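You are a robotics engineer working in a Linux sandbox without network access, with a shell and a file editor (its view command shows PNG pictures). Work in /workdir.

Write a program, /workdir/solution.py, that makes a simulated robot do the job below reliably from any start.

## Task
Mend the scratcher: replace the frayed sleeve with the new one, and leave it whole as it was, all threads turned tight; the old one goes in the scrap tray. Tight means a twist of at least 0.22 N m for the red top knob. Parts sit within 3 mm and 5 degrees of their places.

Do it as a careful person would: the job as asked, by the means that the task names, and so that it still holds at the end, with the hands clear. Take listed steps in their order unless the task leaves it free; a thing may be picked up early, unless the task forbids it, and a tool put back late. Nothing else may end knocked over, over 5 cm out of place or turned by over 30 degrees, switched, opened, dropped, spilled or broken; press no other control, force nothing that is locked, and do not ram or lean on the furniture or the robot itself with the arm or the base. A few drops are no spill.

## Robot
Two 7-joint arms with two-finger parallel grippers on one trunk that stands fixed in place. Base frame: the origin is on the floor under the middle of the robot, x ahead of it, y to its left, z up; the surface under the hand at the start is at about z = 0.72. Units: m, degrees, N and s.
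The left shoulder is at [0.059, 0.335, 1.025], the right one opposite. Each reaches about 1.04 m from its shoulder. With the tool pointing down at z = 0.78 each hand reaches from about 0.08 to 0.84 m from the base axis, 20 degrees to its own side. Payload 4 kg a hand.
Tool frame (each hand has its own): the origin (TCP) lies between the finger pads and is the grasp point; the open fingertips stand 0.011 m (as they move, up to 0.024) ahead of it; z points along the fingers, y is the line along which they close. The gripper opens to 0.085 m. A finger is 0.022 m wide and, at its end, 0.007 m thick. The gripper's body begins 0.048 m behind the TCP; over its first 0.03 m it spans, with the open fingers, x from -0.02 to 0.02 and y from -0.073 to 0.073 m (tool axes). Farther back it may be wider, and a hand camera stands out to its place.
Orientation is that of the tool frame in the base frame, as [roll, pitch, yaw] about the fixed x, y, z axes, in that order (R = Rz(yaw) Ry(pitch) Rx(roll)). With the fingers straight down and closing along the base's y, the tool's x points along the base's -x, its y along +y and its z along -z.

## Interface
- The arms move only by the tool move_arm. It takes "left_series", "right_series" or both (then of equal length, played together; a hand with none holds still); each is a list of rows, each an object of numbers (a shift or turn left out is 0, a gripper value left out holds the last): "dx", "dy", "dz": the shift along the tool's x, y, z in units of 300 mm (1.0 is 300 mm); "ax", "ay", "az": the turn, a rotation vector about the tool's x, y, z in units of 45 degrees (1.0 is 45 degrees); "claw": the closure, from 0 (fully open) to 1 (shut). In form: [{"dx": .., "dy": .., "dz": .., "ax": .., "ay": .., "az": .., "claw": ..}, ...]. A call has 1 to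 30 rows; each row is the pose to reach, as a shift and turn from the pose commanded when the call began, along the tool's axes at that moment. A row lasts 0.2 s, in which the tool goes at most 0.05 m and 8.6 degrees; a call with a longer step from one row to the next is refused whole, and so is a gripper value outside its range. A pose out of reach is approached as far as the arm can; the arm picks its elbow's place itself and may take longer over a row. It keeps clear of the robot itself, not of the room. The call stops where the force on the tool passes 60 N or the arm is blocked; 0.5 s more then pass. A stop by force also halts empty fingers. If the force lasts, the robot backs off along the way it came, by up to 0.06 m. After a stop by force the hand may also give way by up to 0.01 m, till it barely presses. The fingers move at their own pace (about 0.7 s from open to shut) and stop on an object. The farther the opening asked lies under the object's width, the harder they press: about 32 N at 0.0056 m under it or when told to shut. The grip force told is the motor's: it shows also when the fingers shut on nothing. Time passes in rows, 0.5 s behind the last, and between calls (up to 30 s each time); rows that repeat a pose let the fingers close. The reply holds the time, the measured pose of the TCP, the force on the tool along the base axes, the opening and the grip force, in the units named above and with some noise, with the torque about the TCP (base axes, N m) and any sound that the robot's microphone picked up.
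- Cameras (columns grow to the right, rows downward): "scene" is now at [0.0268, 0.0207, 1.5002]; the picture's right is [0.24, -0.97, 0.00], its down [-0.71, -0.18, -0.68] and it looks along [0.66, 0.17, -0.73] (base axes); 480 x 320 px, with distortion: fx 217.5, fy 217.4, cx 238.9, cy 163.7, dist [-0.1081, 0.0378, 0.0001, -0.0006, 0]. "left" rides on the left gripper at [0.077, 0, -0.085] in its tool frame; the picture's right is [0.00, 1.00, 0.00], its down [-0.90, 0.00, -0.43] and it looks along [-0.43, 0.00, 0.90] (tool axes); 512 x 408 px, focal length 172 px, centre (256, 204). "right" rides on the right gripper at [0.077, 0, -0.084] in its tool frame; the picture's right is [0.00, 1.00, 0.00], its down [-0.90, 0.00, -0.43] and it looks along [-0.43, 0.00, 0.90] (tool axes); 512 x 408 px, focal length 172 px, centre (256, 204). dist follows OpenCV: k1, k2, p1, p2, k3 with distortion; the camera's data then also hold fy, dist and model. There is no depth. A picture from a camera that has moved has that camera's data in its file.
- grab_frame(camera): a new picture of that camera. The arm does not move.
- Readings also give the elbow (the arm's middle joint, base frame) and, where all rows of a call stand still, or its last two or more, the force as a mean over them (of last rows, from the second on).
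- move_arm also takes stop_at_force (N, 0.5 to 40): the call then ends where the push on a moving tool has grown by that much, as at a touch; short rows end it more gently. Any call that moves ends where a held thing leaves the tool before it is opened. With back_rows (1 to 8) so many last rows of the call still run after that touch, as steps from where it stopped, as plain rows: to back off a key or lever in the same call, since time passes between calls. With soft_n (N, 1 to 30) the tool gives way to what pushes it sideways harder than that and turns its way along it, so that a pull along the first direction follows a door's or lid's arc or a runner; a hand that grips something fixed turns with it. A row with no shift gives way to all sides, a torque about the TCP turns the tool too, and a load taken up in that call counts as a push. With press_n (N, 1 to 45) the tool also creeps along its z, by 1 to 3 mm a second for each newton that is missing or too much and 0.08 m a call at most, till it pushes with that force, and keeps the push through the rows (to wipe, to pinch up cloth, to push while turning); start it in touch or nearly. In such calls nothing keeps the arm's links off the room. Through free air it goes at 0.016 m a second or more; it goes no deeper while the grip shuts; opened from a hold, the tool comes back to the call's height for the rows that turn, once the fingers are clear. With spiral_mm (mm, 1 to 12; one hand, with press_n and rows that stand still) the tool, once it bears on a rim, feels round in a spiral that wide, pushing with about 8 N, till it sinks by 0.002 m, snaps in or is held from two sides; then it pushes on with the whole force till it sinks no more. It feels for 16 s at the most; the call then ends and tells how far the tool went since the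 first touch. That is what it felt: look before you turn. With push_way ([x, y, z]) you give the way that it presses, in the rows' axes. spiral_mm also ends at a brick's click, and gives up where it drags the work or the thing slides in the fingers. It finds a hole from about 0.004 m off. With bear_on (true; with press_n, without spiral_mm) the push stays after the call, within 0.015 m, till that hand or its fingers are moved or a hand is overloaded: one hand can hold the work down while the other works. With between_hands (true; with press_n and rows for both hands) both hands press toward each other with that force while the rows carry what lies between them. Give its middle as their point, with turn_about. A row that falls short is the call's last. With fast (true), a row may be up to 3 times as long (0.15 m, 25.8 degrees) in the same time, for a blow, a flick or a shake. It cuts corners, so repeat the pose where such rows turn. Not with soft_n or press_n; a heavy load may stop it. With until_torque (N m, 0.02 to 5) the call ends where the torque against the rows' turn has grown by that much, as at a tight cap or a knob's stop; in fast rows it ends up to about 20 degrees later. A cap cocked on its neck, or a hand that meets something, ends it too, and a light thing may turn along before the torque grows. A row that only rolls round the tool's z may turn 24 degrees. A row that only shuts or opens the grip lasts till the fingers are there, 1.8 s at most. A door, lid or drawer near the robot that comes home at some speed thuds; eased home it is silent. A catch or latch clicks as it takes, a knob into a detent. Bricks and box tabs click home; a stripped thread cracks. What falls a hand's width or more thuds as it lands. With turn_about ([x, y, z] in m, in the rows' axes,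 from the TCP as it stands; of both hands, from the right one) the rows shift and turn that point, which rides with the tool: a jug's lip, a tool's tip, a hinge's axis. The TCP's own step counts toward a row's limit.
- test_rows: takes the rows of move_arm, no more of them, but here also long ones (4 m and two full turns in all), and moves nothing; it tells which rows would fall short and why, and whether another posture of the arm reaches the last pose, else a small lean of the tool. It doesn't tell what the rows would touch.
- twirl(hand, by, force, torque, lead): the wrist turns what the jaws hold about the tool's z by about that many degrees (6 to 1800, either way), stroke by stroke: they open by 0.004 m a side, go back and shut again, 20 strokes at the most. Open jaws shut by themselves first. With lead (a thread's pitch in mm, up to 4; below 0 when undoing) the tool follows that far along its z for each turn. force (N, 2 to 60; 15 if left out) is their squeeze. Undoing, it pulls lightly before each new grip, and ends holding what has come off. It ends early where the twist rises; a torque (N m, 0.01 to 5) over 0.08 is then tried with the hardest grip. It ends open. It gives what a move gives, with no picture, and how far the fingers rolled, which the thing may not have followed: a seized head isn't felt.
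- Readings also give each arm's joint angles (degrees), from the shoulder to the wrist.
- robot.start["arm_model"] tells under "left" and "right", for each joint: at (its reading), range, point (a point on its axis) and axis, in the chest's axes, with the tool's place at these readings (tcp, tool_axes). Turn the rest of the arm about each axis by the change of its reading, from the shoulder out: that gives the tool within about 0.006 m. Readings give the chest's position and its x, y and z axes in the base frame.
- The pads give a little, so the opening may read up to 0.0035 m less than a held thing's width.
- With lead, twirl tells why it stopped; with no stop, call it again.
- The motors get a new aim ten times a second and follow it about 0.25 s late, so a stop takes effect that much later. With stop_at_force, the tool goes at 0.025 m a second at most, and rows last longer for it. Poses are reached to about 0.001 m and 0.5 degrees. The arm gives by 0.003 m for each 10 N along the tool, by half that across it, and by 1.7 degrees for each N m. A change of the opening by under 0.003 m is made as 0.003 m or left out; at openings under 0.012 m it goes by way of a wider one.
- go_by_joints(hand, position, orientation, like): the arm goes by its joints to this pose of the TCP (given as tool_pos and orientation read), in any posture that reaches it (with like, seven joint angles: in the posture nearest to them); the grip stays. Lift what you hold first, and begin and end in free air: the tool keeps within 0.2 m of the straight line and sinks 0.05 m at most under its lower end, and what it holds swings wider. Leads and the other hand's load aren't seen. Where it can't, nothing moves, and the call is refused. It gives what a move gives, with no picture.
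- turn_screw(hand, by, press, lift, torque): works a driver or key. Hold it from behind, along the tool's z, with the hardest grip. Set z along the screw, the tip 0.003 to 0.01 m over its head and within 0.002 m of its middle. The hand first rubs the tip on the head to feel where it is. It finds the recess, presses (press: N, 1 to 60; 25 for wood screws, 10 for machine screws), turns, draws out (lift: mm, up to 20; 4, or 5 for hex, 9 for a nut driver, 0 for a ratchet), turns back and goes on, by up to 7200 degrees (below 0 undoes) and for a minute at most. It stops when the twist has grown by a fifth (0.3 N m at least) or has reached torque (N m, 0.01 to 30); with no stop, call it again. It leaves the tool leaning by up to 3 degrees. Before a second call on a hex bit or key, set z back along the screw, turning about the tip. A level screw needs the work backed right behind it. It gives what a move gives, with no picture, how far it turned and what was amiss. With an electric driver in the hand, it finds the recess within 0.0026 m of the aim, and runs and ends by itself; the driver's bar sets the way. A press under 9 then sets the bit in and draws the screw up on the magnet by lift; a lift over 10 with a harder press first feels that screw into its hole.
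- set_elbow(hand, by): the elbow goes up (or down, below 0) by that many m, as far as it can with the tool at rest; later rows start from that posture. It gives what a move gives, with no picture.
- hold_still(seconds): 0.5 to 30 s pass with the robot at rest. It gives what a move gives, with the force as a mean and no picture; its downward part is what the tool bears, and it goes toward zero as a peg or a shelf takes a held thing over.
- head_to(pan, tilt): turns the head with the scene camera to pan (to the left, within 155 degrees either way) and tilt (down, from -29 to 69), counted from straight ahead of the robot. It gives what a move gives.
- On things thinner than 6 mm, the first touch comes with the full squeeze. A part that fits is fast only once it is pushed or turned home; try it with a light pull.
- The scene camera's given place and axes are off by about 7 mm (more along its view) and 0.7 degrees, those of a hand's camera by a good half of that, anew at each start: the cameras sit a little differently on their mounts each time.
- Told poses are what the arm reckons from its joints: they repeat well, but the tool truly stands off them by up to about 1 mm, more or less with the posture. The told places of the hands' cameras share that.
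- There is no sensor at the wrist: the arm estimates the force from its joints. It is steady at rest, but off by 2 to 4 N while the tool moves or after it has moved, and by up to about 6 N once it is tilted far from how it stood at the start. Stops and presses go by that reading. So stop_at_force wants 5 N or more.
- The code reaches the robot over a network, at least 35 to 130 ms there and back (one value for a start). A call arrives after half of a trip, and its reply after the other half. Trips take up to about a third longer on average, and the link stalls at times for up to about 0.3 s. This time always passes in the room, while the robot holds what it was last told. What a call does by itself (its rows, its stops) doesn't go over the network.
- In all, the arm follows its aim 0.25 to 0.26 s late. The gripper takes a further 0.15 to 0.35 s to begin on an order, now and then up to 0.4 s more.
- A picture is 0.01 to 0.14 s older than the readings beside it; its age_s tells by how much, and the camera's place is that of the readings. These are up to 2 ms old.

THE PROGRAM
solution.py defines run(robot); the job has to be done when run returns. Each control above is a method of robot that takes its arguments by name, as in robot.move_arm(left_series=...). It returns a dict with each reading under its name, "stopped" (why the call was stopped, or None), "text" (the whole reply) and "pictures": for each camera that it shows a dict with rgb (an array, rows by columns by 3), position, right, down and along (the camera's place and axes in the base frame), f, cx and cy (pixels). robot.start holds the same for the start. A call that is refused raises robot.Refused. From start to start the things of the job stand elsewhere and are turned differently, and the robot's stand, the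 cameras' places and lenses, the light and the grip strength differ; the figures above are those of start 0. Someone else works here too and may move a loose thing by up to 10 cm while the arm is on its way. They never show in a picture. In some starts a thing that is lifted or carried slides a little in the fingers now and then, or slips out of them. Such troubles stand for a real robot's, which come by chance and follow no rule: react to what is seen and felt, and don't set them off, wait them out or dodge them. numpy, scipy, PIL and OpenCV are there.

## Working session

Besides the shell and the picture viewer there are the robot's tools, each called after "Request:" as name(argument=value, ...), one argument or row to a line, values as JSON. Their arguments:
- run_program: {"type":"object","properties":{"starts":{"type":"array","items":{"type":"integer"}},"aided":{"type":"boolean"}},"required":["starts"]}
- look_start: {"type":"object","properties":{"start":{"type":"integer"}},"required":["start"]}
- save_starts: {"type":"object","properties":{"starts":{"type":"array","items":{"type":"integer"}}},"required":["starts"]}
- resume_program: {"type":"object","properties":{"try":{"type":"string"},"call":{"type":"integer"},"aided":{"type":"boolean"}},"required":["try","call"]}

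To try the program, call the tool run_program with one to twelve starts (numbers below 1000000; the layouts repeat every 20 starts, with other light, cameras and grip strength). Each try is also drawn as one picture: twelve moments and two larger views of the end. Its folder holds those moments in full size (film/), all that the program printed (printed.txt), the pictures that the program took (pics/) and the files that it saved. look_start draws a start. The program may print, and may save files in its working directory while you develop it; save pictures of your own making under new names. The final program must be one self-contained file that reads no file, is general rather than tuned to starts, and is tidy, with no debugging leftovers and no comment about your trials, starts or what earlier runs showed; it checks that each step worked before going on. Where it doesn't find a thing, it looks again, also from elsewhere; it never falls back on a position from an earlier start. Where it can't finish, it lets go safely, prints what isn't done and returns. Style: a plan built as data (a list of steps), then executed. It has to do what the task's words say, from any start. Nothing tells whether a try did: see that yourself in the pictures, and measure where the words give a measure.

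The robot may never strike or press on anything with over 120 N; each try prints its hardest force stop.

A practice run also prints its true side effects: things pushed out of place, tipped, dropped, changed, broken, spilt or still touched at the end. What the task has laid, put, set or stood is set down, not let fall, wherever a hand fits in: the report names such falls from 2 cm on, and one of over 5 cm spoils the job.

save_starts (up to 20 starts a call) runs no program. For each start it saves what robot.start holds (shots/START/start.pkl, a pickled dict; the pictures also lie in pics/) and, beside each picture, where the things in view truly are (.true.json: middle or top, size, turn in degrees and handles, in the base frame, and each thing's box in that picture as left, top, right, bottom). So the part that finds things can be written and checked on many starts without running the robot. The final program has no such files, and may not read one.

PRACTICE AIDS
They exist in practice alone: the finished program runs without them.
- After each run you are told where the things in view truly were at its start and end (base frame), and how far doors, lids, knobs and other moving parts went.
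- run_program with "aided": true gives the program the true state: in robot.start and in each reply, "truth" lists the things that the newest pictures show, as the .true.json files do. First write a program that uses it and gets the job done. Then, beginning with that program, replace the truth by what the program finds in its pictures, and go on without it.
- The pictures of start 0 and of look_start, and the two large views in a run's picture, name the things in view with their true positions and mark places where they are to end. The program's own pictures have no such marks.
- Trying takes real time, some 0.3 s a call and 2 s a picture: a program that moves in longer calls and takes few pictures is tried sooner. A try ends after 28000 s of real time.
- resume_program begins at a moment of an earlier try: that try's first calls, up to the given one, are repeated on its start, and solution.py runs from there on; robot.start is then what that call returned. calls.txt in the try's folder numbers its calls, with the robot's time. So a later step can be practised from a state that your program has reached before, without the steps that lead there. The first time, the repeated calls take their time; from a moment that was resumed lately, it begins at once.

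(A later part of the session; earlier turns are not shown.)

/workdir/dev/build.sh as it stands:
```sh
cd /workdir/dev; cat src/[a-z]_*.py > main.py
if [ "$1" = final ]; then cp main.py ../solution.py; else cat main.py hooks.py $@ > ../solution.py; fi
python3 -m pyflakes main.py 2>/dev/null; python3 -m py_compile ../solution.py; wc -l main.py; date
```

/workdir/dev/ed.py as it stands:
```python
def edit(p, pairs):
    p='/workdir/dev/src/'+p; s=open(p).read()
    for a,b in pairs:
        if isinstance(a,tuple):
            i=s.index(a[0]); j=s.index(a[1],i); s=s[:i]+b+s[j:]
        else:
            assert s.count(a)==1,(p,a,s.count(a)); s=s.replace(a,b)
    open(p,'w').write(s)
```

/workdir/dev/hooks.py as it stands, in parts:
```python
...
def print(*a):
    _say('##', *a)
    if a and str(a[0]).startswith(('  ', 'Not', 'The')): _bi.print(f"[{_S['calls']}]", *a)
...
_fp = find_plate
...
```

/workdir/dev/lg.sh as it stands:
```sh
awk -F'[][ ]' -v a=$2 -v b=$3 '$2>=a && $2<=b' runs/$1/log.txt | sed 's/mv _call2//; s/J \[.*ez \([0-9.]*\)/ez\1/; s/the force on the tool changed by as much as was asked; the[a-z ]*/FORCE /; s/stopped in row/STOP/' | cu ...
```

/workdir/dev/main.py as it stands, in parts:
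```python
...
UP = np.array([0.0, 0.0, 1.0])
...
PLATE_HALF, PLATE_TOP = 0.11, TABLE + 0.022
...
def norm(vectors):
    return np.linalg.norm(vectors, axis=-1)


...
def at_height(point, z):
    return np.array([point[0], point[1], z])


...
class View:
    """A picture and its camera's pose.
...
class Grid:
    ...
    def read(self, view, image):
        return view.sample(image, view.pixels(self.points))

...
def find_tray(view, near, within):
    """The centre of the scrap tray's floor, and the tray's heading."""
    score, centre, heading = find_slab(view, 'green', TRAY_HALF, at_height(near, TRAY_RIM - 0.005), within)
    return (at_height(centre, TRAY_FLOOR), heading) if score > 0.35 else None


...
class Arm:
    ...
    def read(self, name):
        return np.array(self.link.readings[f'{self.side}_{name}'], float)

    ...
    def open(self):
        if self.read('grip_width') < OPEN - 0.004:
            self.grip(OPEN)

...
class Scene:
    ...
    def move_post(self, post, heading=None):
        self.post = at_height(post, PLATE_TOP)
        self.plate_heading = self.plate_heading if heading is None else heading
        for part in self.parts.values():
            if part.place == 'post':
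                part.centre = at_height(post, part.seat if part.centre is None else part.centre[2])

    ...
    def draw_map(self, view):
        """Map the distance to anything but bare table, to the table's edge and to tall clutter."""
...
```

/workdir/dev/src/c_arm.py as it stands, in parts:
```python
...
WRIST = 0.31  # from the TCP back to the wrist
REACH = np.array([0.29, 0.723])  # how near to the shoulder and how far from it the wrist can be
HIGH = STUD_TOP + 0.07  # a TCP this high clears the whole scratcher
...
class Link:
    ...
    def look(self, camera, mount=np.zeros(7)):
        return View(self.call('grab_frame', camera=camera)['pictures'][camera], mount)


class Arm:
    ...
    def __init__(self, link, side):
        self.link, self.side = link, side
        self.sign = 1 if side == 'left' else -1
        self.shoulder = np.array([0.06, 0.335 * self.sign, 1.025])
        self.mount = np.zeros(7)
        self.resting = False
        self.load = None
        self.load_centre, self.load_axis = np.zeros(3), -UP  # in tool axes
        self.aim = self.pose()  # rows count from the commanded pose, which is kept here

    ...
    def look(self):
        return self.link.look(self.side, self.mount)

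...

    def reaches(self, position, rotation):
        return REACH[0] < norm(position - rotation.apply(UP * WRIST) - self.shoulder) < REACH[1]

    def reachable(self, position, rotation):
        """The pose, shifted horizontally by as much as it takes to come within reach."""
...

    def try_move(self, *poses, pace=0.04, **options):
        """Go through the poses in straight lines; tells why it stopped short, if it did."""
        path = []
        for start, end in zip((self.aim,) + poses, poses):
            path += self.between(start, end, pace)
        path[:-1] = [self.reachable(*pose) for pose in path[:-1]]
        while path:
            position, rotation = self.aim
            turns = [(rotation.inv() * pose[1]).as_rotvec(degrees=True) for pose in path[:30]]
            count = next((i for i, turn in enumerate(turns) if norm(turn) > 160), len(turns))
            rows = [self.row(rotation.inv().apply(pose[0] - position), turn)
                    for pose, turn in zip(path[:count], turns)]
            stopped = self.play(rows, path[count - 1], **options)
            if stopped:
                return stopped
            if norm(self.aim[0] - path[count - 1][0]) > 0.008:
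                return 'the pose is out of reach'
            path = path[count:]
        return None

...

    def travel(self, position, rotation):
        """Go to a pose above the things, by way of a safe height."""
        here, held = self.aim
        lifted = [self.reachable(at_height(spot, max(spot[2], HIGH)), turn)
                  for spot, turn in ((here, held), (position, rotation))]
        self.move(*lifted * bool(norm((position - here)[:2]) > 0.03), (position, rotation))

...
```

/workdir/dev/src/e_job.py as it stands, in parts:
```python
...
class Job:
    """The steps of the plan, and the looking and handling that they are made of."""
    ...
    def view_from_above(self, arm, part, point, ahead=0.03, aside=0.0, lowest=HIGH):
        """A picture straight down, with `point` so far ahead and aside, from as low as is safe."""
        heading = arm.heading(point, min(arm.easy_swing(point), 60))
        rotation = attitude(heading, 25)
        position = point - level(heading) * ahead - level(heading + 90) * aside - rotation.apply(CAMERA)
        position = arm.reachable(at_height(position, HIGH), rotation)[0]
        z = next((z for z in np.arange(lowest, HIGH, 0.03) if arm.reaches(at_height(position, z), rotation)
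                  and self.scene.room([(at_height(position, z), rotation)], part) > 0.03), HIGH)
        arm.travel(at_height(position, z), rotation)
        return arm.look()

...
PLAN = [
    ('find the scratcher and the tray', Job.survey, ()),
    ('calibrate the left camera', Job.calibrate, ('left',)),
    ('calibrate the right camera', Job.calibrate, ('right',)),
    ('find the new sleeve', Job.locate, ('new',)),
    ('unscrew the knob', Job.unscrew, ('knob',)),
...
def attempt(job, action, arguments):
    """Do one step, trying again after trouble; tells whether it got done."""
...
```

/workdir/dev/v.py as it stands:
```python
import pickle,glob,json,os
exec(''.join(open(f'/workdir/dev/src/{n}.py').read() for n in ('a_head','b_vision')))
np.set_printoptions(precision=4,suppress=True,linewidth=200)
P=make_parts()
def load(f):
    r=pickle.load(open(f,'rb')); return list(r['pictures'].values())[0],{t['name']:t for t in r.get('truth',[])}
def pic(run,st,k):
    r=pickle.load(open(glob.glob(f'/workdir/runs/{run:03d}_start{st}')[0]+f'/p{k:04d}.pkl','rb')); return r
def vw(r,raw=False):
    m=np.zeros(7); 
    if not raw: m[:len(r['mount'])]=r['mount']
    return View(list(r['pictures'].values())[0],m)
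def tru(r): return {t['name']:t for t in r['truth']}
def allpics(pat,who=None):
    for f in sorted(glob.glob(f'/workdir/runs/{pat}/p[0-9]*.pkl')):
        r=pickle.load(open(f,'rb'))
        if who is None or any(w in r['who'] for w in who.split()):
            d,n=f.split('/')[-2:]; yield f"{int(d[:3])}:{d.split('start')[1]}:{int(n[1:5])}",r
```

Request:
run_program(
  starts=[6,9,10,11,13,14,15,16,17,18],
  aided=true,
)

```text
start 6: the program ran to its end; ended at 631 s after 314 calls; force stops 0; side effects: none; picture: runs/023_start6/film.png
truly, at the start (base frame, m): scratcher base middle [0.555, -0.111, 0.822], turned -101.0 degrees; new sleeve middle [0.757, 0.017, 0.759], turned 32.0 degrees; wooden collar middle [0.555, -0.111, 0.827], turned -101.0 degrees; blue sleeve middle [0.555, -0.111, 0.873], turned -101.0 degrees; red top knob middle [0.555, -0.111, 0.932], turned -101.0 degrees; frayed sleeve middle [0.555, -0.111, 0.781], turned -101.0 degrees; claw scrap top [0.69, 0.41, 0.724], turned -90.0 degrees
truly, at the end (base frame, m): scratcher base middle [0.555, -0.112, 0.822], turned -101.0 degrees; new sleeve middle [0.554, -0.112, 0.781], turned 9.0 degrees; wooden collar middle [0.554, -0.113, 0.827], turned -100.0 degrees; blue sleeve middle [0.555, -0.111, 0.873], turned -101.0 degrees; red top knob middle [0.555, -0.112, 0.932], turned -59.0 degrees; frayed sleeve middle [0.686, 0.412, 0.763], turned -52.0 degrees; claw scrap top [0.69, 0.41, 0.724], turned -90.0 degrees; scrap tray middle [0.69, 0.41, 0.737], turned -90.0 degrees
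[314] The scratcher is mended.

start 9: the program ran to its end; ended at 641 s after 304 calls; force stops 0; side effects: none; picture: runs/023_start9/film.png
truly, at the start (base frame, m): scratcher base middle [0.596, 0.137, 0.822], turned -55.0 degrees; new sleeve middle [0.628, -0.206, 0.759], turned 15.0 degrees; wooden collar middle [0.596, 0.137, 0.827], turned -55.0 degrees; blue sleeve middle [0.596, 0.137, 0.873], turned -55.0 degrees; red top knob middle [0.596, 0.137, 0.932], turned -55.0 degrees; frayed sleeve middle [0.596, 0.137, 0.781], turned -55.0 degrees; claw scrap top [0.64, 0.41, 0.724], turned -90.0 degrees
truly, at the end (base frame, m): scratcher base middle [0.596, 0.137, 0.822], turned -56.0 degrees; new sleeve middle [0.597, 0.136, 0.781], turned 35.0 degrees; wooden collar middle [0.596, 0.137, 0.827], turned -55.0 degrees; blue sleeve middle [0.596, 0.138, 0.873], turned -53.0 degrees; red top knob middle [0.596, 0.137, 0.932], turned 32.0 degrees; frayed sleeve middle [0.632, 0.404, 0.763], turned -25.0 degrees; claw scrap top [0.64, 0.41, 0.724], turned -90.0 degrees; scrap tray middle [0.64, 0.41, 0.737], turned -90.0 degrees
[304] The scratcher is mended.

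start 10: the program ran to its end; ended at 647 s after 304 calls; force stops 0; side effects: none; picture: runs/023_start10/film.png
truly, at the start (base frame, m): scratcher base middle [0.618, 0.13, 0.822], turned -110.0 degrees; new sleeve middle [0.695, -0.127, 0.759], turned 23.0 degrees; wooden collar middle [0.618, 0.13, 0.827], turned -110.0 degrees; blue sleeve middle [0.618, 0.13, 0.873], turned -110.0 degrees; red top knob middle [0.618, 0.13, 0.932], turned -110.0 degrees; frayed sleeve middle [0.618, 0.13, 0.781], turned -110.0 degrees; claw scrap top [0.69, 0.41, 0.724], turned -90.0 degrees
truly, at the end (base frame, m): scratcher base middle [0.619, 0.13, 0.822], turned -110.0 degrees; new sleeve middle [0.619, 0.129, 0.781], turned 41.0 degrees; wooden collar middle [0.619, 0.13, 0.827], turned -110.0 degrees; blue sleeve middle [0.619, 0.13, 0.873], turned -111.0 degrees; red top knob middle [0.619, 0.13, 0.932], turned -25.0 degrees; frayed sleeve middle [0.68, 0.401, 0.763], turned -82.0 degrees; scrap tray middle [0.69, 0.41, 0.737], turned -90.0 degrees
[304] The scratcher is mended.

start 11: the program ran to its end; ended at 773 s after 371 calls; force stops 0; side effects: none; picture: runs/023_start11/film.png
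truly, at the start (base frame, m): scratcher base middle [0.568, -0.001, 0.822], turned -112.0 degrees; new sleeve middle [0.515, -0.267, 0.759], turned -67.0 degrees; wooden collar middle [0.568, -0.001, 0.827], turned -112.0 degrees; blue sleeve middle [0.568, -0.001, 0.873], turned -112.0 degrees; red top knob middle [0.568, -0.001, 0.932], turned -112.0 degrees; frayed sleeve middle [0.568, -0.001, 0.781], turned -112.0 degrees; claw scrap top [0.59, 0.36, 0.724], turned -90.0 degrees
truly, at the end (base frame, m): scratcher base middle [0.567, -0.001, 0.822], turned -112.0 degrees; new sleeve middle [0.568, -0.002, 0.781], turned -73.0 degrees; wooden collar middle [0.567, -0.002, 0.827], turned -115.0 degrees; blue sleeve middle [0.568, -0.001, 0.873], turned -84.0 degrees; red top knob middle [0.567, -0.001, 0.932], turned -76.0 degrees; frayed sleeve middle [0.582, 0.363, 0.763], turned -64.0 degrees; claw scrap top [0.589, 0.372, 0.724], turned -96.0 degrees; scrap tray middle [0.589, 0.372, 0.737], turned -96.0 degrees
[139]   the frayed sleeve slipped out of the left hand
[153]   the frayed sleeve slipped out of the left hand
[208]   the new sleeve slipped out of the right hand
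[371] The scratcher is mended.

start 13: the program ran to its end; ended at 530 s after 284 calls; force stops 0; side effects: none; picture: runs/023_start13/film.png
truly, at the start (base frame, m): scratcher base middle [0.419, -0.061, 0.822], turned -87.0 degrees; new sleeve middle [0.46, -0.343, 0.759], turned -13.0 degrees; wooden collar middle [0.419, -0.061, 0.827], turned -87.0 degrees; blue sleeve middle [0.419, -0.061, 0.873], turned -87.0 degrees; red top knob middle [0.419, -0.061, 0.932], turned -87.0 degrees; frayed sleeve middle [0.419, -0.061, 0.781], turned -87.0 degrees; claw scrap top [0.49, 0.36, 0.724], turned -90.0 degrees; leaflet middle [0.702, 0.294, 0.853], turned -83.0 degrees; scrap tray middle [0.49, 0.36, 0.737], turned -90.0 degrees
truly, at the end (base frame, m): scratcher base middle [0.421, -0.062, 0.822], turned -86.0 degrees; new sleeve middle [0.421, -0.062, 0.781], turned 16.0 degrees; wooden collar middle [0.421, -0.062, 0.827], turned -87.0 degrees; blue sleeve middle [0.42, -0.063, 0.873], turned -61.0 degrees; red top knob middle [0.234, -0.238, 0.74], turned 82.0 degrees; frayed sleeve middle [0.481, 0.355, 0.763], turned -56.0 degrees; claw scrap top [0.49, 0.36, 0.724], turned -90.0 degrees; scrap tray middle [0.49, 0.36, 0.737], turned -90.0 degrees; leaflet middle [0.702, 0.294, 0.853], turned -83.0 degrees
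[248]   the red knob slipped out of the right hand
[258]   the right arm did not get there: the pose is out of reach
[266]   the right arm did not get there: the pose is out of reach
[274]   the right arm did not get there: the pose is out of reach
[282]   the right arm did not get there: the pose is out of reach
[284] Not done: screw the knob on tight; take the hands away.

start 14: the program ran to its end; ended at 737 s after 358 calls; force stops 0; side effects: none; picture: runs/023_start14/film.png
truly, at the start (base frame, m): scratcher base middle [0.522, 0.073, 0.822], turned -101.0 degrees; new sleeve middle [0.631, -0.199, 0.759], turned -71.0 degrees; wooden collar middle [0.522, 0.073, 0.827], turned -101.0 degrees; blue sleeve middle [0.522, 0.073, 0.873], turned -101.0 degrees; red top knob middle [0.522, 0.073, 0.932], turned -101.0 degrees; frayed sleeve middle [0.522, 0.073, 0.781], turned -101.0 degrees; claw scrap top [0.59, 0.41, 0.724], turned -90.0 degrees
truly, at the end (base frame, m): scratcher base middle [0.521, 0.072, 0.822], turned -100.0 degrees; new sleeve middle [0.522, 0.072, 0.781], turned -47.0 degrees; wooden collar middle [0.521, 0.072, 0.827], turned -99.0 degrees; blue sleeve middle [0.521, 0.073, 0.873], turned 56.0 degrees; red top knob middle [0.521, 0.072, 0.932], turned -4.0 degrees; frayed sleeve middle [0.587, 0.409, 0.763], turned -59.0 degrees; claw scrap top [0.59, 0.41, 0.724], turned -90.0 degrees; scrap tray middle [0.59, 0.41, 0.737], turned -90.0 degrees
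[214]   the blue sleeve slipped out of the left hand
[358] The scratcher is mended.

start 15: the program ran to its end; ended at 738 s after 355 calls; force stops 0; side effects: none; picture: runs/023_start15/film.png
truly, at the start (base frame, m): scratcher base middle [0.529, -0.207, 0.822], turned -120.0 degrees; new sleeve middle [0.647, -0.495, 0.759], turned 70.0 degrees; wooden collar middle [0.529, -0.207, 0.827], turned -120.0 degrees; blue sleeve middle [0.529, -0.207, 0.873], turned -120.0 degrees; red top knob middle [0.529, -0.207, 0.932], turned -120.0 degrees; frayed sleeve middle [0.529, -0.207, 0.781], turned -120.0 degrees; claw scrap top [0.64, 0.26, 0.724], turned -90.0 degrees
truly, at the end (base frame, m): scratcher base middle [0.527, -0.205, 0.822], turned -122.0 degrees; new sleeve middle [0.527, -0.206, 0.781], turned 111.0 degrees; wooden collar middle [0.528, -0.206, 0.827], turned -123.0 degrees; blue sleeve middle [0.527, -0.206, 0.873], turned -124.0 degrees; red top knob middle [0.527, -0.205, 0.932], turned -103.0 degrees; frayed sleeve middle [0.629, 0.254, 0.763], turned -87.0 degrees; scrap tray middle [0.64, 0.26, 0.737], turned -90.0 degrees
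[232]   the right arm cannot get the red knob at [0.64 0.04 0.74]
[355] The scratcher is mended.

start 16: the program ran to its end; ended at 656 s after 335 calls; force stops 0; side effects: none; picture: runs/023_start16/film.png
truly, at the start (base frame, m): scratcher base middle [0.471, -0.083, 0.822], turned -16.0 degrees; new sleeve middle [0.517, -0.539, 0.759], turned -23.0 degrees; wooden collar middle [0.471, -0.083, 0.827], turned -16.0 degrees; blue sleeve middle [0.471, -0.083, 0.873], turned -16.0 degrees; red top knob middle [0.471, -0.083, 0.932], turned -16.0 degrees; frayed sleeve middle [0.471, -0.083, 0.781], turned -16.0 degrees; claw scrap top [0.54, 0.26, 0.724], turned -90.0 degrees; scrap tray middle [0.54, 0.26, 0.737], turned -90.0 degrees
truly, at the end (base frame, m): scratcher base middle [0.471, -0.084, 0.822], turned -16.0 degrees; new sleeve middle [0.472, -0.084, 0.781], turned 36.0 degrees; wooden collar middle [0.472, -0.084, 0.827], turned -16.0 degrees; blue sleeve middle [0.471, -0.084, 0.873], turned -18.0 degrees; red top knob middle [0.471, -0.084, 0.932], turned 5.0 degrees; frayed sleeve middle [0.538, 0.256, 0.763], turned 8.0 degrees; claw scrap top [0.54, 0.26, 0.724], turned -90.0 degrees; scrap tray middle [0.54, 0.26, 0.737], turned -90.0 degrees
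[335] The scratcher is mended.

start 17: the program ran to its end; ended at 624 s after 307 calls; force stops 0; side effects: none; picture: runs/023_start17/film.png
truly, at the start (base frame, m): scratcher base middle [0.467, -0.044, 0.822], turned -46.0 degrees; new sleeve middle [0.585, -0.305, 0.759], turned 83.0 degrees; wooden collar middle [0.467, -0.044, 0.827], turned -46.0 degrees; blue sleeve middle [0.467, -0.044, 0.873], turned -46.0 degrees; red top knob middle [0.467, -0.044, 0.932], turned -46.0 degrees; frayed sleeve middle [0.467, -0.044, 0.781], turned -46.0 degrees; claw scrap top [0.54, 0.36, 0.724], turned -90.0 degrees
truly, at the end (base frame, m): scratcher base middle [0.468, -0.043, 0.822], turned -47.0 degrees; new sleeve middle [0.468, -0.043, 0.781], turned 116.0 degrees; wooden collar middle [0.468, -0.043, 0.827], turned -71.0 degrees; blue sleeve middle [0.468, -0.044, 0.873], turned -46.0 degrees; red top knob middle [0.468, -0.043, 0.932], turned -14.0 degrees; frayed sleeve middle [0.531, 0.361, 0.763], turned -12.0 degrees; claw scrap top [0.54, 0.36, 0.724], turned -90.0 degrees; scrap tray middle [0.54, 0.36, 0.737], turned -90.0 degrees; leaflet middle [0.768, 0.344, 0.853], turned -80.0 degrees
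[307] The scratcher is mended.

start 18: the program ran to its end; ended at 622 s after 302 calls; force stops 0; side effects: none; picture: runs/023_start18/film.png
truly, at the start (base frame, m): scratcher base middle [0.596, -0.11, 0.822], turned -27.0 degrees; new sleeve middle [0.709, -0.358, 0.759], turned 139.0 degrees; wooden collar middle [0.596, -0.11, 0.827], turned -27.0 degrees; blue sleeve middle [0.596, -0.11, 0.873], turned -27.0 degrees; red top knob middle [0.596, -0.11, 0.932], turned -27.0 degrees; frayed sleeve middle [0.596, -0.11, 0.781], turned -27.0 degrees; claw scrap top [0.64, 0.31, 0.724], turned -90.0 degrees
truly, at the end (base frame, m): scratcher base middle [0.596, -0.111, 0.822], turned -27.0 degrees; new sleeve middle [0.596, -0.111, 0.781], turned 168.0 degrees; wooden collar middle [0.597, -0.111, 0.827], turned -35.0 degrees; blue sleeve middle [0.596, -0.111, 0.873], turned -31.0 degrees; red top knob middle [0.596, -0.111, 0.932], turned 3.0 degrees; frayed sleeve middle [0.638, 0.309, 0.763], turned 4.0 degrees; claw scrap top [0.64, 0.31, 0.724], turned -90.0 degrees; scrap tray middle [0.64, 0.31, 0.737], turned -90.0 degrees
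[302] The scratcher is mended.
```

```bash
cd /workdir; awk -F'[][ ]' '$2>=236 && $2<=268' runs/023_start13/log.txt | cut -c1-250; grep -h twist runs/023_*/log.txt | cut -c1-220
```

```text
[236 459s]  see plate hand (0.7 0.2) 
[237 460s]  mv see_post r 1 [0.4225, -0.0625, 0.9484] F [-0.4, 0.0, 2.1] Tz 0.14 w 0.0853 0.1 J [20, 27, -24, 93, 12, 62, 55] ez 1.4  
[238 460s]  see stud (-0.0 0.4) 0.82
[239 462s]  mv travel r 8 [0.4597, -0.2315, 0.974] F [-0.6, -0.3, 2.1] Tz 0.01 w 0.0853 0.0 J [0, 19, -18, 98, 7, 64, 68] ez 1.42  
[240 462s]  see find_ball red knob (0.4 -1.7 -6.1) 1.00 lean 0/0 h 0
[241 468s]  mv reach_round r 12 [0.4591, -0.23, 0.8552] F [-0.4, -0.1, 0.9] Tz 0.01 w 0.0853 0.0 J [4, 29, -14, 109, 10, 43, 64] ez 1.39  
[242 468s]  see find_ball red knob (0.7 -1.4 -3.2) 1.00 lean 0/0 h 0
[243 471s]  mv reach_round r 8 [0.4597, -0.2302, 0.785] F [0.6, -0.6, 0.5] Tz 0.04 w 0.0853 0.0 J [6, 37, -12, 112, 14, 32, 62] ez 1.36  
[244 471s]  see find_ball red knob (0.6 -1.7 -1.9) 1.00 lean 0/0 h 0
[245 474s]  mv reach_round r 5 [0.46, -0.2309, 0.743] F [0.7, 0.0, 0.3] Tz 0.07 w 0.0853 0.1 J [7, 42, -10, 113, 15, 25, 60] ez 1.34  
[246 474s]  see find_ball red knob (0.8 -1.7 -1.5) 1.00 lean 0/0 h 0
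[247 475s]  mv grip r 1 [0.46, -0.231, 0.7435] F [0.5, 0.0, 0.4] Tz 0.08 w 0.0468 39.9 J [7, 42, -10, 113, 16, 25, 60] ez 1.34  
[248 477s]  mv carry r 15 [0.4596, -0.2312, 0.8613] F [0.3, 0.8, 1.4] Tz -0.02 w 0.0387 0.0 J [2, 29, -16, 108, 11, 44, 64] ez 1.4 stopped in row 5 (right hand): the held thing left the tool; the commanded pose is now the  load err (187.6 -30.0 109.3
[248 477s] ##   the red knob slipped out of the right hand
[249 478s]  mv grip r 1 [0.4599, -0.2311, 0.8613] F [0.1, 0.9, 1.9] Tz -0.03 w 0.0853 0.0 J [2, 29, -16, 108, 11, 44, 64] ez 1.39  
[250 483s]  mv recover r 12 [0.4594, -0.2311, 0.9742] F [0.6, 0.2, 1.5] Tz 0.06 w 0.0853 0.0 J [0, 19, -18, 98, 7, 63, 68] ez 1.42  
[251 483s]  see plate head (9.7 9.4) 
[252 485s]  mv travel r 7 [0.4289, -0.3414, 0.9937] F [-0.1, 0.8, -0.3] Tz -0.02 w 0.0853 0.0 J [-34, 13, -14, 108, -24, 64, 107] ez 1.43  
[253 485s]  see find_ball red knob (1.1 -2.5 -2.7) 0.97 lean 0/150 h 0
[254 488s]  mv travel r 10 [0.2309, -0.3839, 0.9098] F [-0.6, -0.7, -0.1] Tz -0.17 w 0.0853 0.0 J [-50, 8, -2, 135, -20, 57, 150] ez 1.44  
[256 491s]  mv travel r 12 [0.344, -0.2979, 0.8201] F [0.3, 0.8, 0.6] Tz 0.01 w 0.0853 0.0 J [-35, 30, -20, 133, -30, 29, 133] ez 1.39  
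[258 495s]  mv travel r 11 [0.1869, -0.3208, 0.9934] F [-1.3, -1.0, 1.5] Tz -0.14 w 0.0853 0.1 J [0, -18, 32, 135, -13, 73, 124] ez 1.43  
[258 495s] ##   the right arm did not get there: the pose is out of reach
[259 495s]  see plate head (9.8 9.5) 
[260 497s]  mv travel r 9 [0.4297, -0.34, 0.9941] F [-0.1, -0.7, 0.9] Tz 0.06 w 0.0853 0.1 J [3, 13, 31, 109, -34, 69, 118] ez 1.43  
[261 497s]  see find_ball red knob (-0.5 -1.8 -5.2) 0.92 lean 0/150 h 0
[262 500s]  mv travel r 10 [0.2296, -0.3836, 0.9101] F [0.4, -0.4, -0.4] Tz -0.08 w 0.0853 0.0 J [-13, 9, 40, 136, -24, 60, 159] ez 1.44  
[264 503s]  mv travel r 12 [0.3422, -0.2958, 0.8191] F [-0.4, -0.4, -0.8] Tz 0.03 w 0.0853 0.0 J [-4, 28, 20, 134, -53, 43, 159] ez 1.39  
[266 506s]  mv travel r 11 [0.1858, -0.3204, 0.9942] F [0.3, -0.9, -0.3] Tz 0.06 w 0.0853 0.0 J [2, -18, 34, 135, -12, 73, 124] ez 1.43  
[266 506s] ##   the right arm did not get there: the pose is out of reach
[267 506s]  see plate head (9.7 9.5) 
[268 508s]  mv travel r 9 [0.4301, -0.3405, 0.9927] F [-1.2, -1.6, 0.5] Tz -0.05 w 0.0853 0.0 J [5, 14, 33, 109, -34, 69, 118] ez 1.43  
[298 636s]  twist True -0.10 -0.06 -0.06 -0.06 -0.06 -0.18 -0.11 0.56 0.44 0.24 0.23 0.23 -0.07 -0.05 -0.03 -0.09 -0.06 -0.02
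[365 758s]  twist True -0.06 -0.04 -0.06 -0.09 -0.09 -0.09 -0.26 0.13 0.35 0.39 0.63 0.64 -0.05 -0.04 -0.03 0.01 0.06 0.07
[352 727s]  twist True 0.03 0.01 0.01 -0.01 0.00 0.04 0.02 0.02 0.46 0.44 0.33 0.24 0.17 0.08 0.05 0.23 0.38 0.55 0.46 0.45 0.00 0.01 -0.01 0.00 -0.04 -0.01
[351 731s]  twist True -0.08 -0.11 -0.14 -0.14 -0.10 -0.17 -0.13 0.45 0.44 0.52 0.53 0.34 0.68 -0.34 -0.33 -0.17 -0.34 -0.20 -0.17
[307 617s]  twist False -0.23 -0.32 -0.26 -0.11 -0.07 -0.19 -0.22 0.19 0.07 -0.08 0.06 0.41 0.53 0.07 0.02 -0.02 0.01 0.07 -0.05
[329 642s]  twist True 0.05 -0.10 -0.01 -0.13 -0.08 0.08 0.09 0.50 0.63 0.57 0.43 0.39 0.06 0.07 -0.05 0.02 -0.01 -0.09
[301 610s]  twist True 0.11 -0.04 0.15 0.07 0.16 0.06 0.03 0.17 0.25 0.50 0.65 0.78 0.19 0.10 0.12 0.11 0.06 0.18
[296 608s]  twist True -0.05 -0.07 -0.11 -0.05 -0.11 -0.04 -0.01 -0.02 0.20 0.36 0.39 0.54 0.42 -0.08 -0.18 0.10 0.03 0.01 -0.06
[308 617s]  twist True -0.03 -0.01 -0.01 0.02 0.00 -0.04 -0.06 0.14 0.01 0.21 0.31 0.52 0.48 0.49 0.01 -0.06 -0.06 -0.04 -0.10 0.00
[298 631s]  twist True -0.18 -0.03 -0.03 -0.09 -0.09 -0.12 -0.07 0.38 0.45 0.41 0.35 0.13 -0.15 -0.13 -0.05 0.03 0.07 0.11
```

View /workdir/runs/023_start13/film.png

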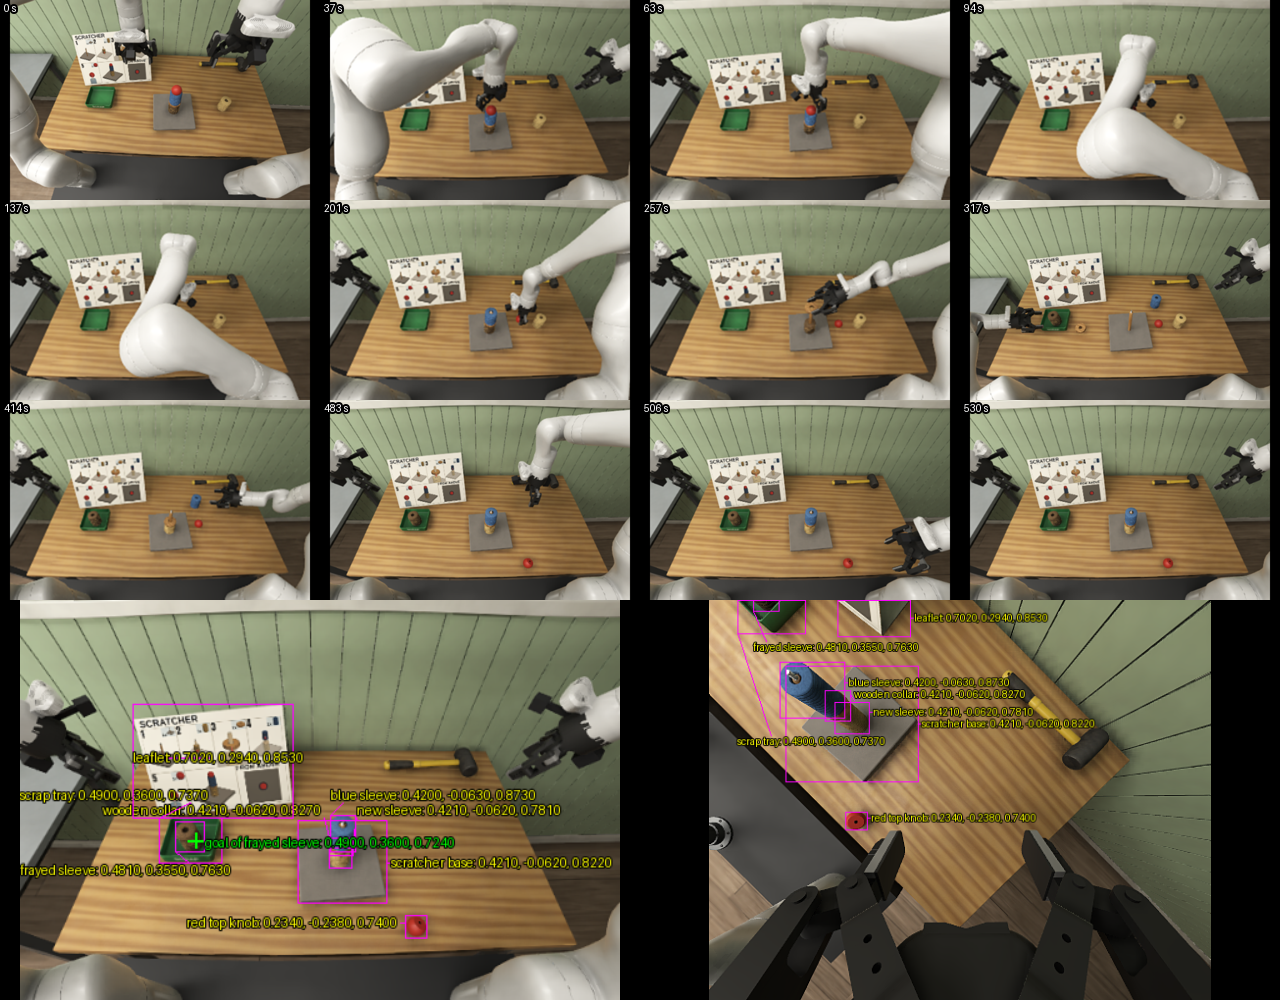

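```bash
cd /workdir && cat > /tmp/a.py <<'E'
exec(open('/workdir/dev/v.py').read())
R=[]
for k,r in allpics('023_*'):
    for s,sg in (('left',1),('right',-1)):
        d=r['readings']; rot=Rotation.from_euler('xyz',d[s+'_orientation'],degrees=True)
        w=np.array(d[s+'_tool_pos'])-rot.apply(UP*0.31)-[0.06,0.335*sg,1.025]
        R.append((d[s+'_joint angles'][3],norm(w),*d[s+'_joint angles']))
R=np.array(R)
for lo in list(range(0,40,5))+list(range(110,140,3)):
    m=(R[:,0]>=lo)&(R[:,0]<lo+(5 if lo<100 else 3))
    if m.any(): print(lo,m.sum(),R[m,1].min().round(4),R[m,1].max().round(4))
print(R[:,2:].min(0),R[:,2:].max(0))
s=pickle.load(open('/workdir/shots/0/start.pkl','rb'))
print([j['range'] for j in s['arm_model']['left']['joints']] if 'joints' in s['arm_model']['left'] else s['arm_model']['left'])
E
python3 /tmp/a.py
```

```text
25 1 0.7143 0.7143
30 1 0.7151 0.7151
35 2 0.6969 0.6979
110 140 0.4124 0.4332
113 24 0.4027 0.4197
116 17 0.3794 0.405
119 10 0.3693 0.3876
122 9 0.3562 0.3668
125 3 0.3435 0.3549
128 10 0.3124 0.338
131 5 0.2999 0.3187
134 15 0.2944 0.3053
[ -87.3  -19.1 -105.7   29.8 -133.1  -40.2  -77.4] [ 79.7 105.1  70.6 136.   72.2 101.3 175.7]
{'at': [-9.04, 6.1, -27.86, 87.15, 2.93, 87.35, 161.24], 'range': [[-175.0, 175.0], [-126.0, 126.0], [-175.0, 175.0], [2.0, 145.0], [-175.0, 175.0], [-117.0, 117.0], [-175.0, 175.0]], 'point': [[0.06, 0.33, -0.1284], [0.0592, 0.3353, 0.0], [0.0802, 0.3451, 0.2092], [0.1003, 0.3426, 0.4187], [0.2953, 0.2694, 0.4098], [0.3954, 0.2351, 0.4051], [0.3958, 0.2351, 0.2376]], 'axis': [[0.0, 0.0, -1.0], [-0.1571, 0.9876, 0.0], [0.1049, 0.0167, 0.9943], [0.32, 0.9461, -0.0497], [0.9456, -0.3222, -0.0443], [0.3225, 0.9466, 0.0014], [0.0023, 0.0007, -1.0]], 'slides': [False, False, False, False, False, False, False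], 'tcp': [0.3961, 0.2352, 0.0956], 'tool_axes': [[-1.0, 0.0011, -0.0023], [0.0011, 1.0, 0.0007], [0.0023, 0.0007, -1.0]]}
```

```bash
cd /workdir && python3 - <<'E'
exec(open('dev/ed.py').read())
edit('c_arm.py',[
("np.array([0.29, 0.723])","np.array([0.305, 0.723])"),
("        self.resting = False\n        self.load = None\n","        self.resting = False\n        self.missed = []  # poses that turned out to be out of reach\n        self.load = None\n"),
("""    def reaches(self, position, rotation):
""","""    def reaches(self, position, rotation):
        if any(norm(position - spot) < 0.04 and (rotation * turn.inv()).magnitude() < 0.2 for spot, turn in self.missed):
            return False
"""),
("def try_move(self, *poses, pace=0.04, **options):","def try_move(self, *poses, pace=0.04, slack=0.008, **options):"),
("""            if norm(self.aim[0] - path[count - 1][0]) > 0.008:
                return""","""            if norm(self.aim[0] - path[count - 1][0]) > (0.02 if path[count:] else slack):
                self.missed.append(path[count - 1])
                return"""),
("    def travel(self, position, rotation):","    def travel(self, position, rotation, **options):"),
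("> 0.03), (position, rotation))","> 0.03), (position, rotation), **options)"),
])
edit('e_job.py',[
("        arm.travel(at_height(position, z), rotation)\n        return arm.look()","        arm.travel(at_height(position, z), rotation, slack=0.1)\n        return arm.look()"),
])
E
cat > dev/exp_resume.py <<'E'

def run(robot):
    import glob, json
    cfg = json.load(open('/workdir/dev/resume.json'))
    job = Job(robot); scene = job.scene
    recs = [(int(f[-8:-4]), _pk.load(open(f, 'rb'))) for f in sorted(glob.glob(f"/workdir/runs/{cfg['run']}/p[0-9]*.pkl"))]
    recs = [r for n, r in recs if n <= cfg['call']]
    for r in recs:
        cam = list(r['pictures'])[0]
        if cam != 'scene': job.arms[cam].mount = r['mount']
    view = View(recs[0]['pictures']['scene'])
    scene.move_post(*_fp(view, np.array([0.55, 0.0]), 0.45)); scene.tray, scene.tray_heading = find_tray(view, np.array([0.55, 0.2]), 0.6); scene.draw_map(view)
    job.head_error = scene.post - at_height({t['name']: t for t in recs[0]['truth']}['scratcher base']['centre'], PLATE_TOP)
    for k, (place, centre, axis) in recs[-1]['parts'].items():
        p = job.parts[k]; p.place, p.centre, p.axis = place, centre, axis
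    scene.move_post(recs[-1]['post'])
    for title, action, arguments in PLAN[cfg['step']:]:
        print(title)
        if not attempt(job, action, arguments):
            print('Not done'); return
    print('The end')
E
echo '{"run":"023_start13","call":251,"step":11}' > dev/resume.json; sh dev/build.sh exp_resume.py
```

```text
1703 main.py
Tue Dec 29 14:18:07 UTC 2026
```

Request:
resume_program(
  try="023_start13",
  call=251,
  aided=true,
)

```text
start 13: the program ran to its end; ended at 798 s after 162 calls; force stops 0; side effects: none; picture: runs/024_start13/film.png
truly, at the start (base frame, m): scratcher base middle [0.419, -0.061, 0.822], turned -87.0 degrees; new sleeve middle [0.46, -0.343, 0.759], turned -13.0 degrees; wooden collar middle [0.419, -0.061, 0.827], turned -87.0 degrees; blue sleeve middle [0.419, -0.061, 0.873], turned -87.0 degrees; red top knob middle [0.419, -0.061, 0.932], turned -87.0 degrees; frayed sleeve middle [0.419, -0.061, 0.781], turned -87.0 degrees; claw scrap top [0.49, 0.36, 0.724], turned -90.0 degrees; leaflet middle [0.702, 0.294, 0.853], turned -83.0 degrees; scrap tray middle [0.49, 0.36, 0.737], turned -90.0 degrees
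truly, at the end (base frame, m): scratcher base middle [0.419, -0.062, 0.822], turned -88.0 degrees; new sleeve middle [0.419, -0.062, 0.781], turned 15.0 degrees; wooden collar middle [0.419, -0.061, 0.827], turned -89.0 degrees; blue sleeve middle [0.418, -0.062, 0.873], turned -63.0 degrees; red top knob middle [0.419, -0.062, 0.932], turned -87.0 degrees; frayed sleeve middle [0.481, 0.355, 0.763], turned -56.0 degrees; claw scrap top [0.49, 0.36, 0.724], turned -90.0 degrees; scrap tray middle [0.49, 0.36, 0.737], turned -90.0 degrees; leaflet middle [0.702, 0.294, 0.853], turned -83.0 degrees
[61]   the red knob slipped out of the right hand
[162] The end
```

```bash
cd /workdir; sh dev/lg.sh 024_start13 0 125 200 | grep -v "mv travel\|mv grip"
```

```text
[0 0s] ## screw the knob on tight
[2 485s]  see find_ball red knob (1.6 -2.7 -2.4) 0.92 lean 0/150 h 0
[10 494s]  see knob_pose red knob (1.4 -2.2 -2.6) -0.13 lean 147/150 h 115
[14 514s]  mv right_up l 17 [0.2324, -0.2367, 0.8052] F [-1.6, -1.2, 0.1] Tz 0.01 w 0.0853 0.0 ez1.32  
[15 514s]  see find_ball red knob (1.1 -2.9 -2.8) 0.80 lean 147/150 h 115
[16 516s]  mv right_up l 6 [0.2303, -0.2354, 0.7546] F [-0.1, -0.5, 0.4] Tz -0.08 w 0.0853 0.2 ez1.3  
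[17 518s]  spot red knob left [ 0.38 -0.25  0.74] 0.0s
[18 524s]  mv carry l 26 [0.3886, -0.2421, 0.7964] F [1.1, -1.3, -1.8] Tz -0.47 w 0.0463 40.0 ez1.07   load err (3.0 1.7 2.3) tilt 63 est 59.8
[19 524s]  see find_ball red knob (1.5 1.7 -0.7) 0.68 lean 147/63 h 115
[19 524s]  see load red knob True change (-1.5 -0.0 -3.0) err (1.5 1.7 -0.7) lean 59.8 true 63
[20 525s]  mv carry l 1 [0.3888, -0.2421, 0.7991] F [0.8, -1.4, -2.5] Tz -0.45 w 0.0463 40.0 ez1.07   load err (1.7 2.8 -1.1) tilt 63 est 59.9
[21 528s]  mv lower l 15 [0.3891, -0.2424, 0.7504] F [0.6, -1.3, -2.2] Tz -0.4 w 0.0463 39.6 ez1.04 STOP 12 (left hand): FORCE (2.1 2.5 -0.9) tilt 64 est 60.3
[23 530s]  mv let_go l 4 [0.4345, -0.1933, 0.7652] F [0.5, -2.0, -2.4] Tz -0.54 w 0.0853 0.1 ez1.04  
[33 551s]  see knob_pose red knob (2.9 1.0 -1.6) -0.14 lean 58/58 h -148
[36 568s]  mv right_up l 17 [0.3743, -0.2452, 0.805] F [-2.1, -1.5, -0.9] Tz -0.14 w 0.0853 0.0 ez1.19  
[37 568s]  see find_ball red knob (3.0 2.5 -1.9) 1.00 lean 58/58 h -148
[38 571s]  mv right_up l 6 [0.3737, -0.2441, 0.7539] F [-1.0, -0.6, -0.7] Tz 0.06 w 0.0853 0.1 ez1.17  
[39 572s]  spot red knob left [ 0.38 -0.25  0.74] 0.0s
[40 576s]  mv carry l 19 [0.3782, -0.2435, 0.7924] F [-0.9, 0.8, -1.4] Tz -0.12 w 0.0468 39.6 ez1.3   load err (0.3 -0.2 2.1) tilt 7 est 0.3
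[41 576s]  see find_ball red knob (-0.4 0.0 -0.1) 1.00 lean 58/7 h -148
[41 576s]  see load red knob True change (-0.7 0.1 0.0) err (-0.3 -0.2 2.1) lean 0.3 true 7
[42 577s]  mv carry l 1 [0.3792, -0.2436, 0.7914] F [-1.5, 0.1, -1.5] Tz -0.07 w 0.0468 40.0 ez1.3   load err (-0.4 0.8 2.1) tilt 7 est 0.3
[43 580s]  mv lower l 15 [0.3792, -0.2442, 0.7474] F [0.0, 1.1, -1.6] Tz -0.16 w 0.0468 40.2 ez1.27 STOP 11 (left hand): FORCE (-0.3 0.1 1.1) tilt 7 est 0.3
[45 583s]  mv let_go l 3 [0.3671, -0.2043, 0.7736] F [-1.5, -0.2, -1.3] Tz -0.17 w 0.0853 0.1 ez1.31  
[46 583s]  see find_ball red knob (-0.9 0.5 -1.9) 1.00 lean 0/0 h 0
[49 591s]  see plate hand (0.4 0.1) 
[50 592s]  mv see_post r 1 [0.4199, -0.0624, 0.9492] F [-0.1, -1.0, 1.9] Tz 0.03 w 0.0853 0.1 ez1.4  
[51 592s]  see stud (-0.3 0.1) 0.82
[53 595s]  see find_ball red knob (0.2 -0.1 -3.7) 1.00 lean 0/0 h 0
[54 600s]  mv reach_round r 12 [0.3818, -0.2481, 0.8551] F [-0.9, 0.7, 0.5] Tz 0.06 w 0.0853 0.0 ez1.41  
[55 600s]  see find_ball red knob (0.0 -0.6 -2.9) 1.00 lean 0/0 h 0
[56 604s]  mv reach_round r 8 [0.3815, -0.249, 0.785] F [0.3, -0.8, 0.5] Tz -0.07 w 0.0853 0.1 ez1.38  
[57 604s]  see find_ball red knob (0.4 -0.9 -1.9) 1.00 lean 0/0 h 0
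[58 606s]  mv reach_round r 5 [0.3823, -0.2491, 0.7433] F [-0.5, -0.6, 2.4] Tz -0.02 w 0.0853 0.0 ez1.35  
[59 606s]  see find_ball red knob (0.3 -0.6 -1.5) 1.00 lean 0/0 h 0
[61 609s]  mv carry r 16 [0.3824, -0.2491, 0.8542] F [0.2, 0.3, -0.4] Tz -0.12 w 0.0395 0.4 ez1.41 STOP 5 (right hand): the held thing left the tool; the commanded pose is now the  load err (149.4 -13
[61 609s] ##   the red knob slipped out of the right hand
[63 616s]  mv recover r 12 [0.3818, -0.2488, 0.9746] F [-0.3, -0.8, 0.4] Tz 0.02 w 0.0853 0.1 ez1.44  
[64 616s]  see plate head (9.7 9.5) 
[66 618s]  see find_ball red knob (-0.4 0.4 -3.7) 1.00 lean 0/0 h 0
[74 627s]  see knob_pose red knob (0.4 0.1 -1.7) -0.16 lean 49/0 h -132
[77 633s]  see plate hand (-0.8 1.8) 
[78 634s]  mv see_post l 1 [0.4208, -0.0603, 0.9485] F [-0.2, -0.2, -0.2] Tz 0.0 w 0.0853 0.1 ez1.36  
[79 634s]  see stud (-0.8 -0.9) 0.88
[81 637s]  see find_ball red knob (-0.5 0.9 -2.3) 1.00 lean 0/0 h 0
[82 643s]  mv reach_round l 12 [0.2279, -0.2344, 0.8552] F [-0.5, -0.3, -0.4] Tz -0.07 w 0.0853 0.1 ez1.3  
[83 643s]  see find_ball red knob (-0.3 1.5 -2.4) 1.00 lean 0/0 h 0
[84 646s]  mv reach_round l 8 [0.2283, -0.2338, 0.7851] F [0.2, -0.7, -1.0] Tz 0.16 w 0.0853 0.0 ez1.27  
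[85 646s]  see find_ball red knob (-0.1 1.0 -1.3) 1.00 lean 0/0 h 0
[86 649s]  mv reach_round l 5 [0.2279, -0.2343, 0.7434] F [-0.5, -1.9, -0.4] Tz -0.12 w 0.0853 0.1 ez1.24  
[87 649s]  see find_ball red knob (-0.3 0.8 -0.7) 1.00 lean 0/0 h 0
[89 655s]  mv carry l 20 [0.4197, -0.063, 0.9604] F [-1.3, -0.7, -0.8] Tz -0.19 w 0.0473 39.9 ez1.37   load err (0.7 0.2 -0.1) tilt 0 est 0.0
[90 655s]  see find_ball red knob (-0.1 0.3 0.0) 0.98 lean 0/0 h 0
[90 655s]  see load red knob True change (-0.8 0.2 0.1) err (-0.1 0.4 -0.0) lean 0.0 true 0
[91 656s]  mv bring_over_post l 1 [0.4207, -0.0629, 0.9561] F [-0.2, -1.4, -2.1] Tz -0.1 w 0.0473 39.5 ez1.36   load err (-1.1 0.5 -0.3) tilt 0 est 0.1
[92 656s]  see plate head (9.6 9.4) 
[93 658s]  mv revolve l 5 [0.4206, -0.0636, 0.9556] F [-0.4, 0.4, -0.9] Tz -0.12 w 0.0473 39.6 ez1.32   load err (0.4 -0.5 0.2) tilt 0 est 0.2
[94 659s]  mv seat_knob l 1 [0.4196, -0.0621, 0.9558] F [-1.3, 1.0, -0.4] Tz -0.11 w 0.0473 39.4 ez1.32   load err (0.4 -1.0 -0.6) tilt 0 est 0.2
[95 660s]  mv lower l 7 [0.4204, -0.0624, 0.9431] F [-1.5, -0.9, -0.6] Tz 0.0 w 0.0468 39.7 ez1.32 STOP 5 (left hand): FORCE (-0.8 -1.3 -0.3) tilt 0 est 0.2
[96 660s]  see find_ball red knob (-0.5 0.2 0.5) 0.97 lean 0/0 h 0
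[96 660s]  see load red knob True change (-0.3 1.4 0.1) err (-1.1 0.1 -0.2) lean 0.2 true 0
[98 667s]  mv revolve l 9 [0.4211, -0.0625, 0.9426] F [-0.5, -1.0, 3.9] Tz 0.04 w 0.0468 39.5 ez1.37  
[100 675s]  mv revolve l 14 [0.4202, -0.0616, 0.9393] F [-0.9, 0.7, -1.3] Tz -0.09 w 0.0645 0.0 ez1.25  
[101 675s]  mv pinch l 1 [0.419, -0.0613, 0.9396] F [-0.2, -0.7, -0.7] Tz -0.13 w 0.0645 0.0 ez1.25  
[103 682s]  mv revolve l 14 [0.4188, -0.0623, 0.9392] F [-2.0, -2.5, 0.3] Tz -0.2 w 0.0476 18.4 ez1.27  
[105 688s]  mv revolve l 14 [0.4189, -0.0623, 0.9391] F [-0.9, -0.8, 0.2] Tz -0.11 w 0.0645 0.1 ez1.27  
[106 689s]  mv pinch l 1 [0.4203, -0.0608, 0.9406] F [0.2, -1.3, -0.8] Tz -0.12 w 0.0645 0.1 ez1.27  
[108 696s]  mv revolve l 14 [0.4186, -0.0621, 0.9393] F [-4.9, -2.7, 0.1] Tz 0.08 w 0.046 19.5 ez1.28  
[110 703s]  mv revolve l 14 [0.4201, -0.0621, 0.939] F [-1.0, -1.4, 0.2] Tz -0.06 w 0.0645 0.1 ez1.28  
[112 709s]  mv revolve l 14 [0.4192, -0.0624, 0.938] F [-2.7, -3.0, -0.6] Tz 0.08 w 0.0473 17.8 ez1.26  
[114 716s]  mv revolve l 14 [0.4198, -0.0615, 0.9381] F [-0.5, 0.1, -1.9] Tz 0.1 w 0.064 0.1 ez1.28  
[116 722s]  mv revolve l 14 [0.4191, -0.0622, 0.9374] F [-6.6, -1.7, -0.2] Tz -0.05 w 0.0476 18.4 ez1.25  
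[118 729s]  mv revolve l 14 [0.4196, -0.0618, 0.9373] F [-0.8, -2.0, 0.4] Tz -0.1 w 0.0645 0.0 ez1.26  
[120 736s]  mv revolve l 14 [0.4191, -0.062, 0.936] F [-5.3, -1.2, -0.8] Tz -0.15 w 0.046 17.4 ez1.27  
[122 743s]  mv revolve l 14 [0.4194, -0.0611, 0.9357] F [-0.3, -0.6, -1.9] Tz -0.07 w 0.0645 0.1 ez1.28  
[123 744s]  mv pinch l 1 [0.4204, -0.0613, 0.9364] F [-1.1, -0.7, -1.5] Tz -0.11 w 0.0645 0.1 ez1.28  
[125 751s]  mv revolve l 14 [0.4195, -0.0624, 0.9357] F [-6.2, -2.7, -2.1] Tz -0.1 w 0.0473 18.4 ez1.28  
```

```bash
cd /workdir && cat dev/turns.py; cat dev/exp_torque.py; sed -n 1,12p runs/023_start9/calls.txt; ls runs/023_start9 | head -5;  ls runs/023_start9 | grep -v pkl
```

```text
import sys,glob,pickle
last=None
for f in sorted(glob.glob(f'runs/{sys.argv[1]}/p0*.pkl')):
    k=int(f[-8:-4])
    if k<int(sys.argv[2]): continue
    r=pickle.load(open(f,'rb')); T={t['name']:t for t in r['truth']}
    row=[(n[:4],T[n].get('yaw')) for n in ('scratcher base','red top knob','blue sleeve','new sleeve') if n in T]
    if row!=last: print(k,row)
    last=row

def run(robot):
    job = Job(robot); link = job.link; knob = job.parts['knob']; side = 'right'; arm = job.arms[side]
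    knob.centre = np.array([0.6822, -0.060, 0.927])
    def yaw():
        link.call('grab_frame', camera=side)
        T = _S['truth']; b = T['scratcher base']['yaw']
        return f"rel {wrap(T['red top knob']['yaw'] - b)} base {b} w {arm.read('grip_width')} F {arm.read('contact_force')}"
    def tz(): return float(arm.read('ft_torque')[2])
    def steps(n, a):
        out = []
        for i in range(n):
            arm.revolve(knob.centre, a); out.append(tz())
        return out
    for tilt in (0, 35, 15):
        arm.grip(OPEN); arm.move(grasp(knob, knob.centre, arm.heading(knob.centre, 40 if tilt else 0), tilt)); arm.grip(LOOSE_PINCH)
        _bi.print('tilt', tilt, yaw())
        _bi.print('open cw', steps(5, -2))
        arm.grip(HARD_PINCH)
        for i in range(5): _bi.print('cw', steps(5, -2.5), yaw())
        arm.grip(LOOSE_PINCH); _bi.print('open ccw', steps(3, 2))
        arm.grip(HARD_PINCH)
        for i in range(5): _bi.print('ccw', steps(5, 2.5), yaw())
1 4.9 s go_by_joints
2 8.4 s go_by_joints
3 9.7 s head_to
4 9.8 s grab_frame
5 12.1 s move_arm
6 12.2 s grab_frame
7 13.5 s move_arm
8 13.6 s grab_frame
9 18.5 s move_arm
10 18.6 s grab_frame
11 24.8 s move_arm
12 24.9 s grab_frame
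calls.txt
film
film.png
log.txt
p0004.pkl
calls.txt
film
film.png
log.txt
pics
printed.txt
solution.py
```

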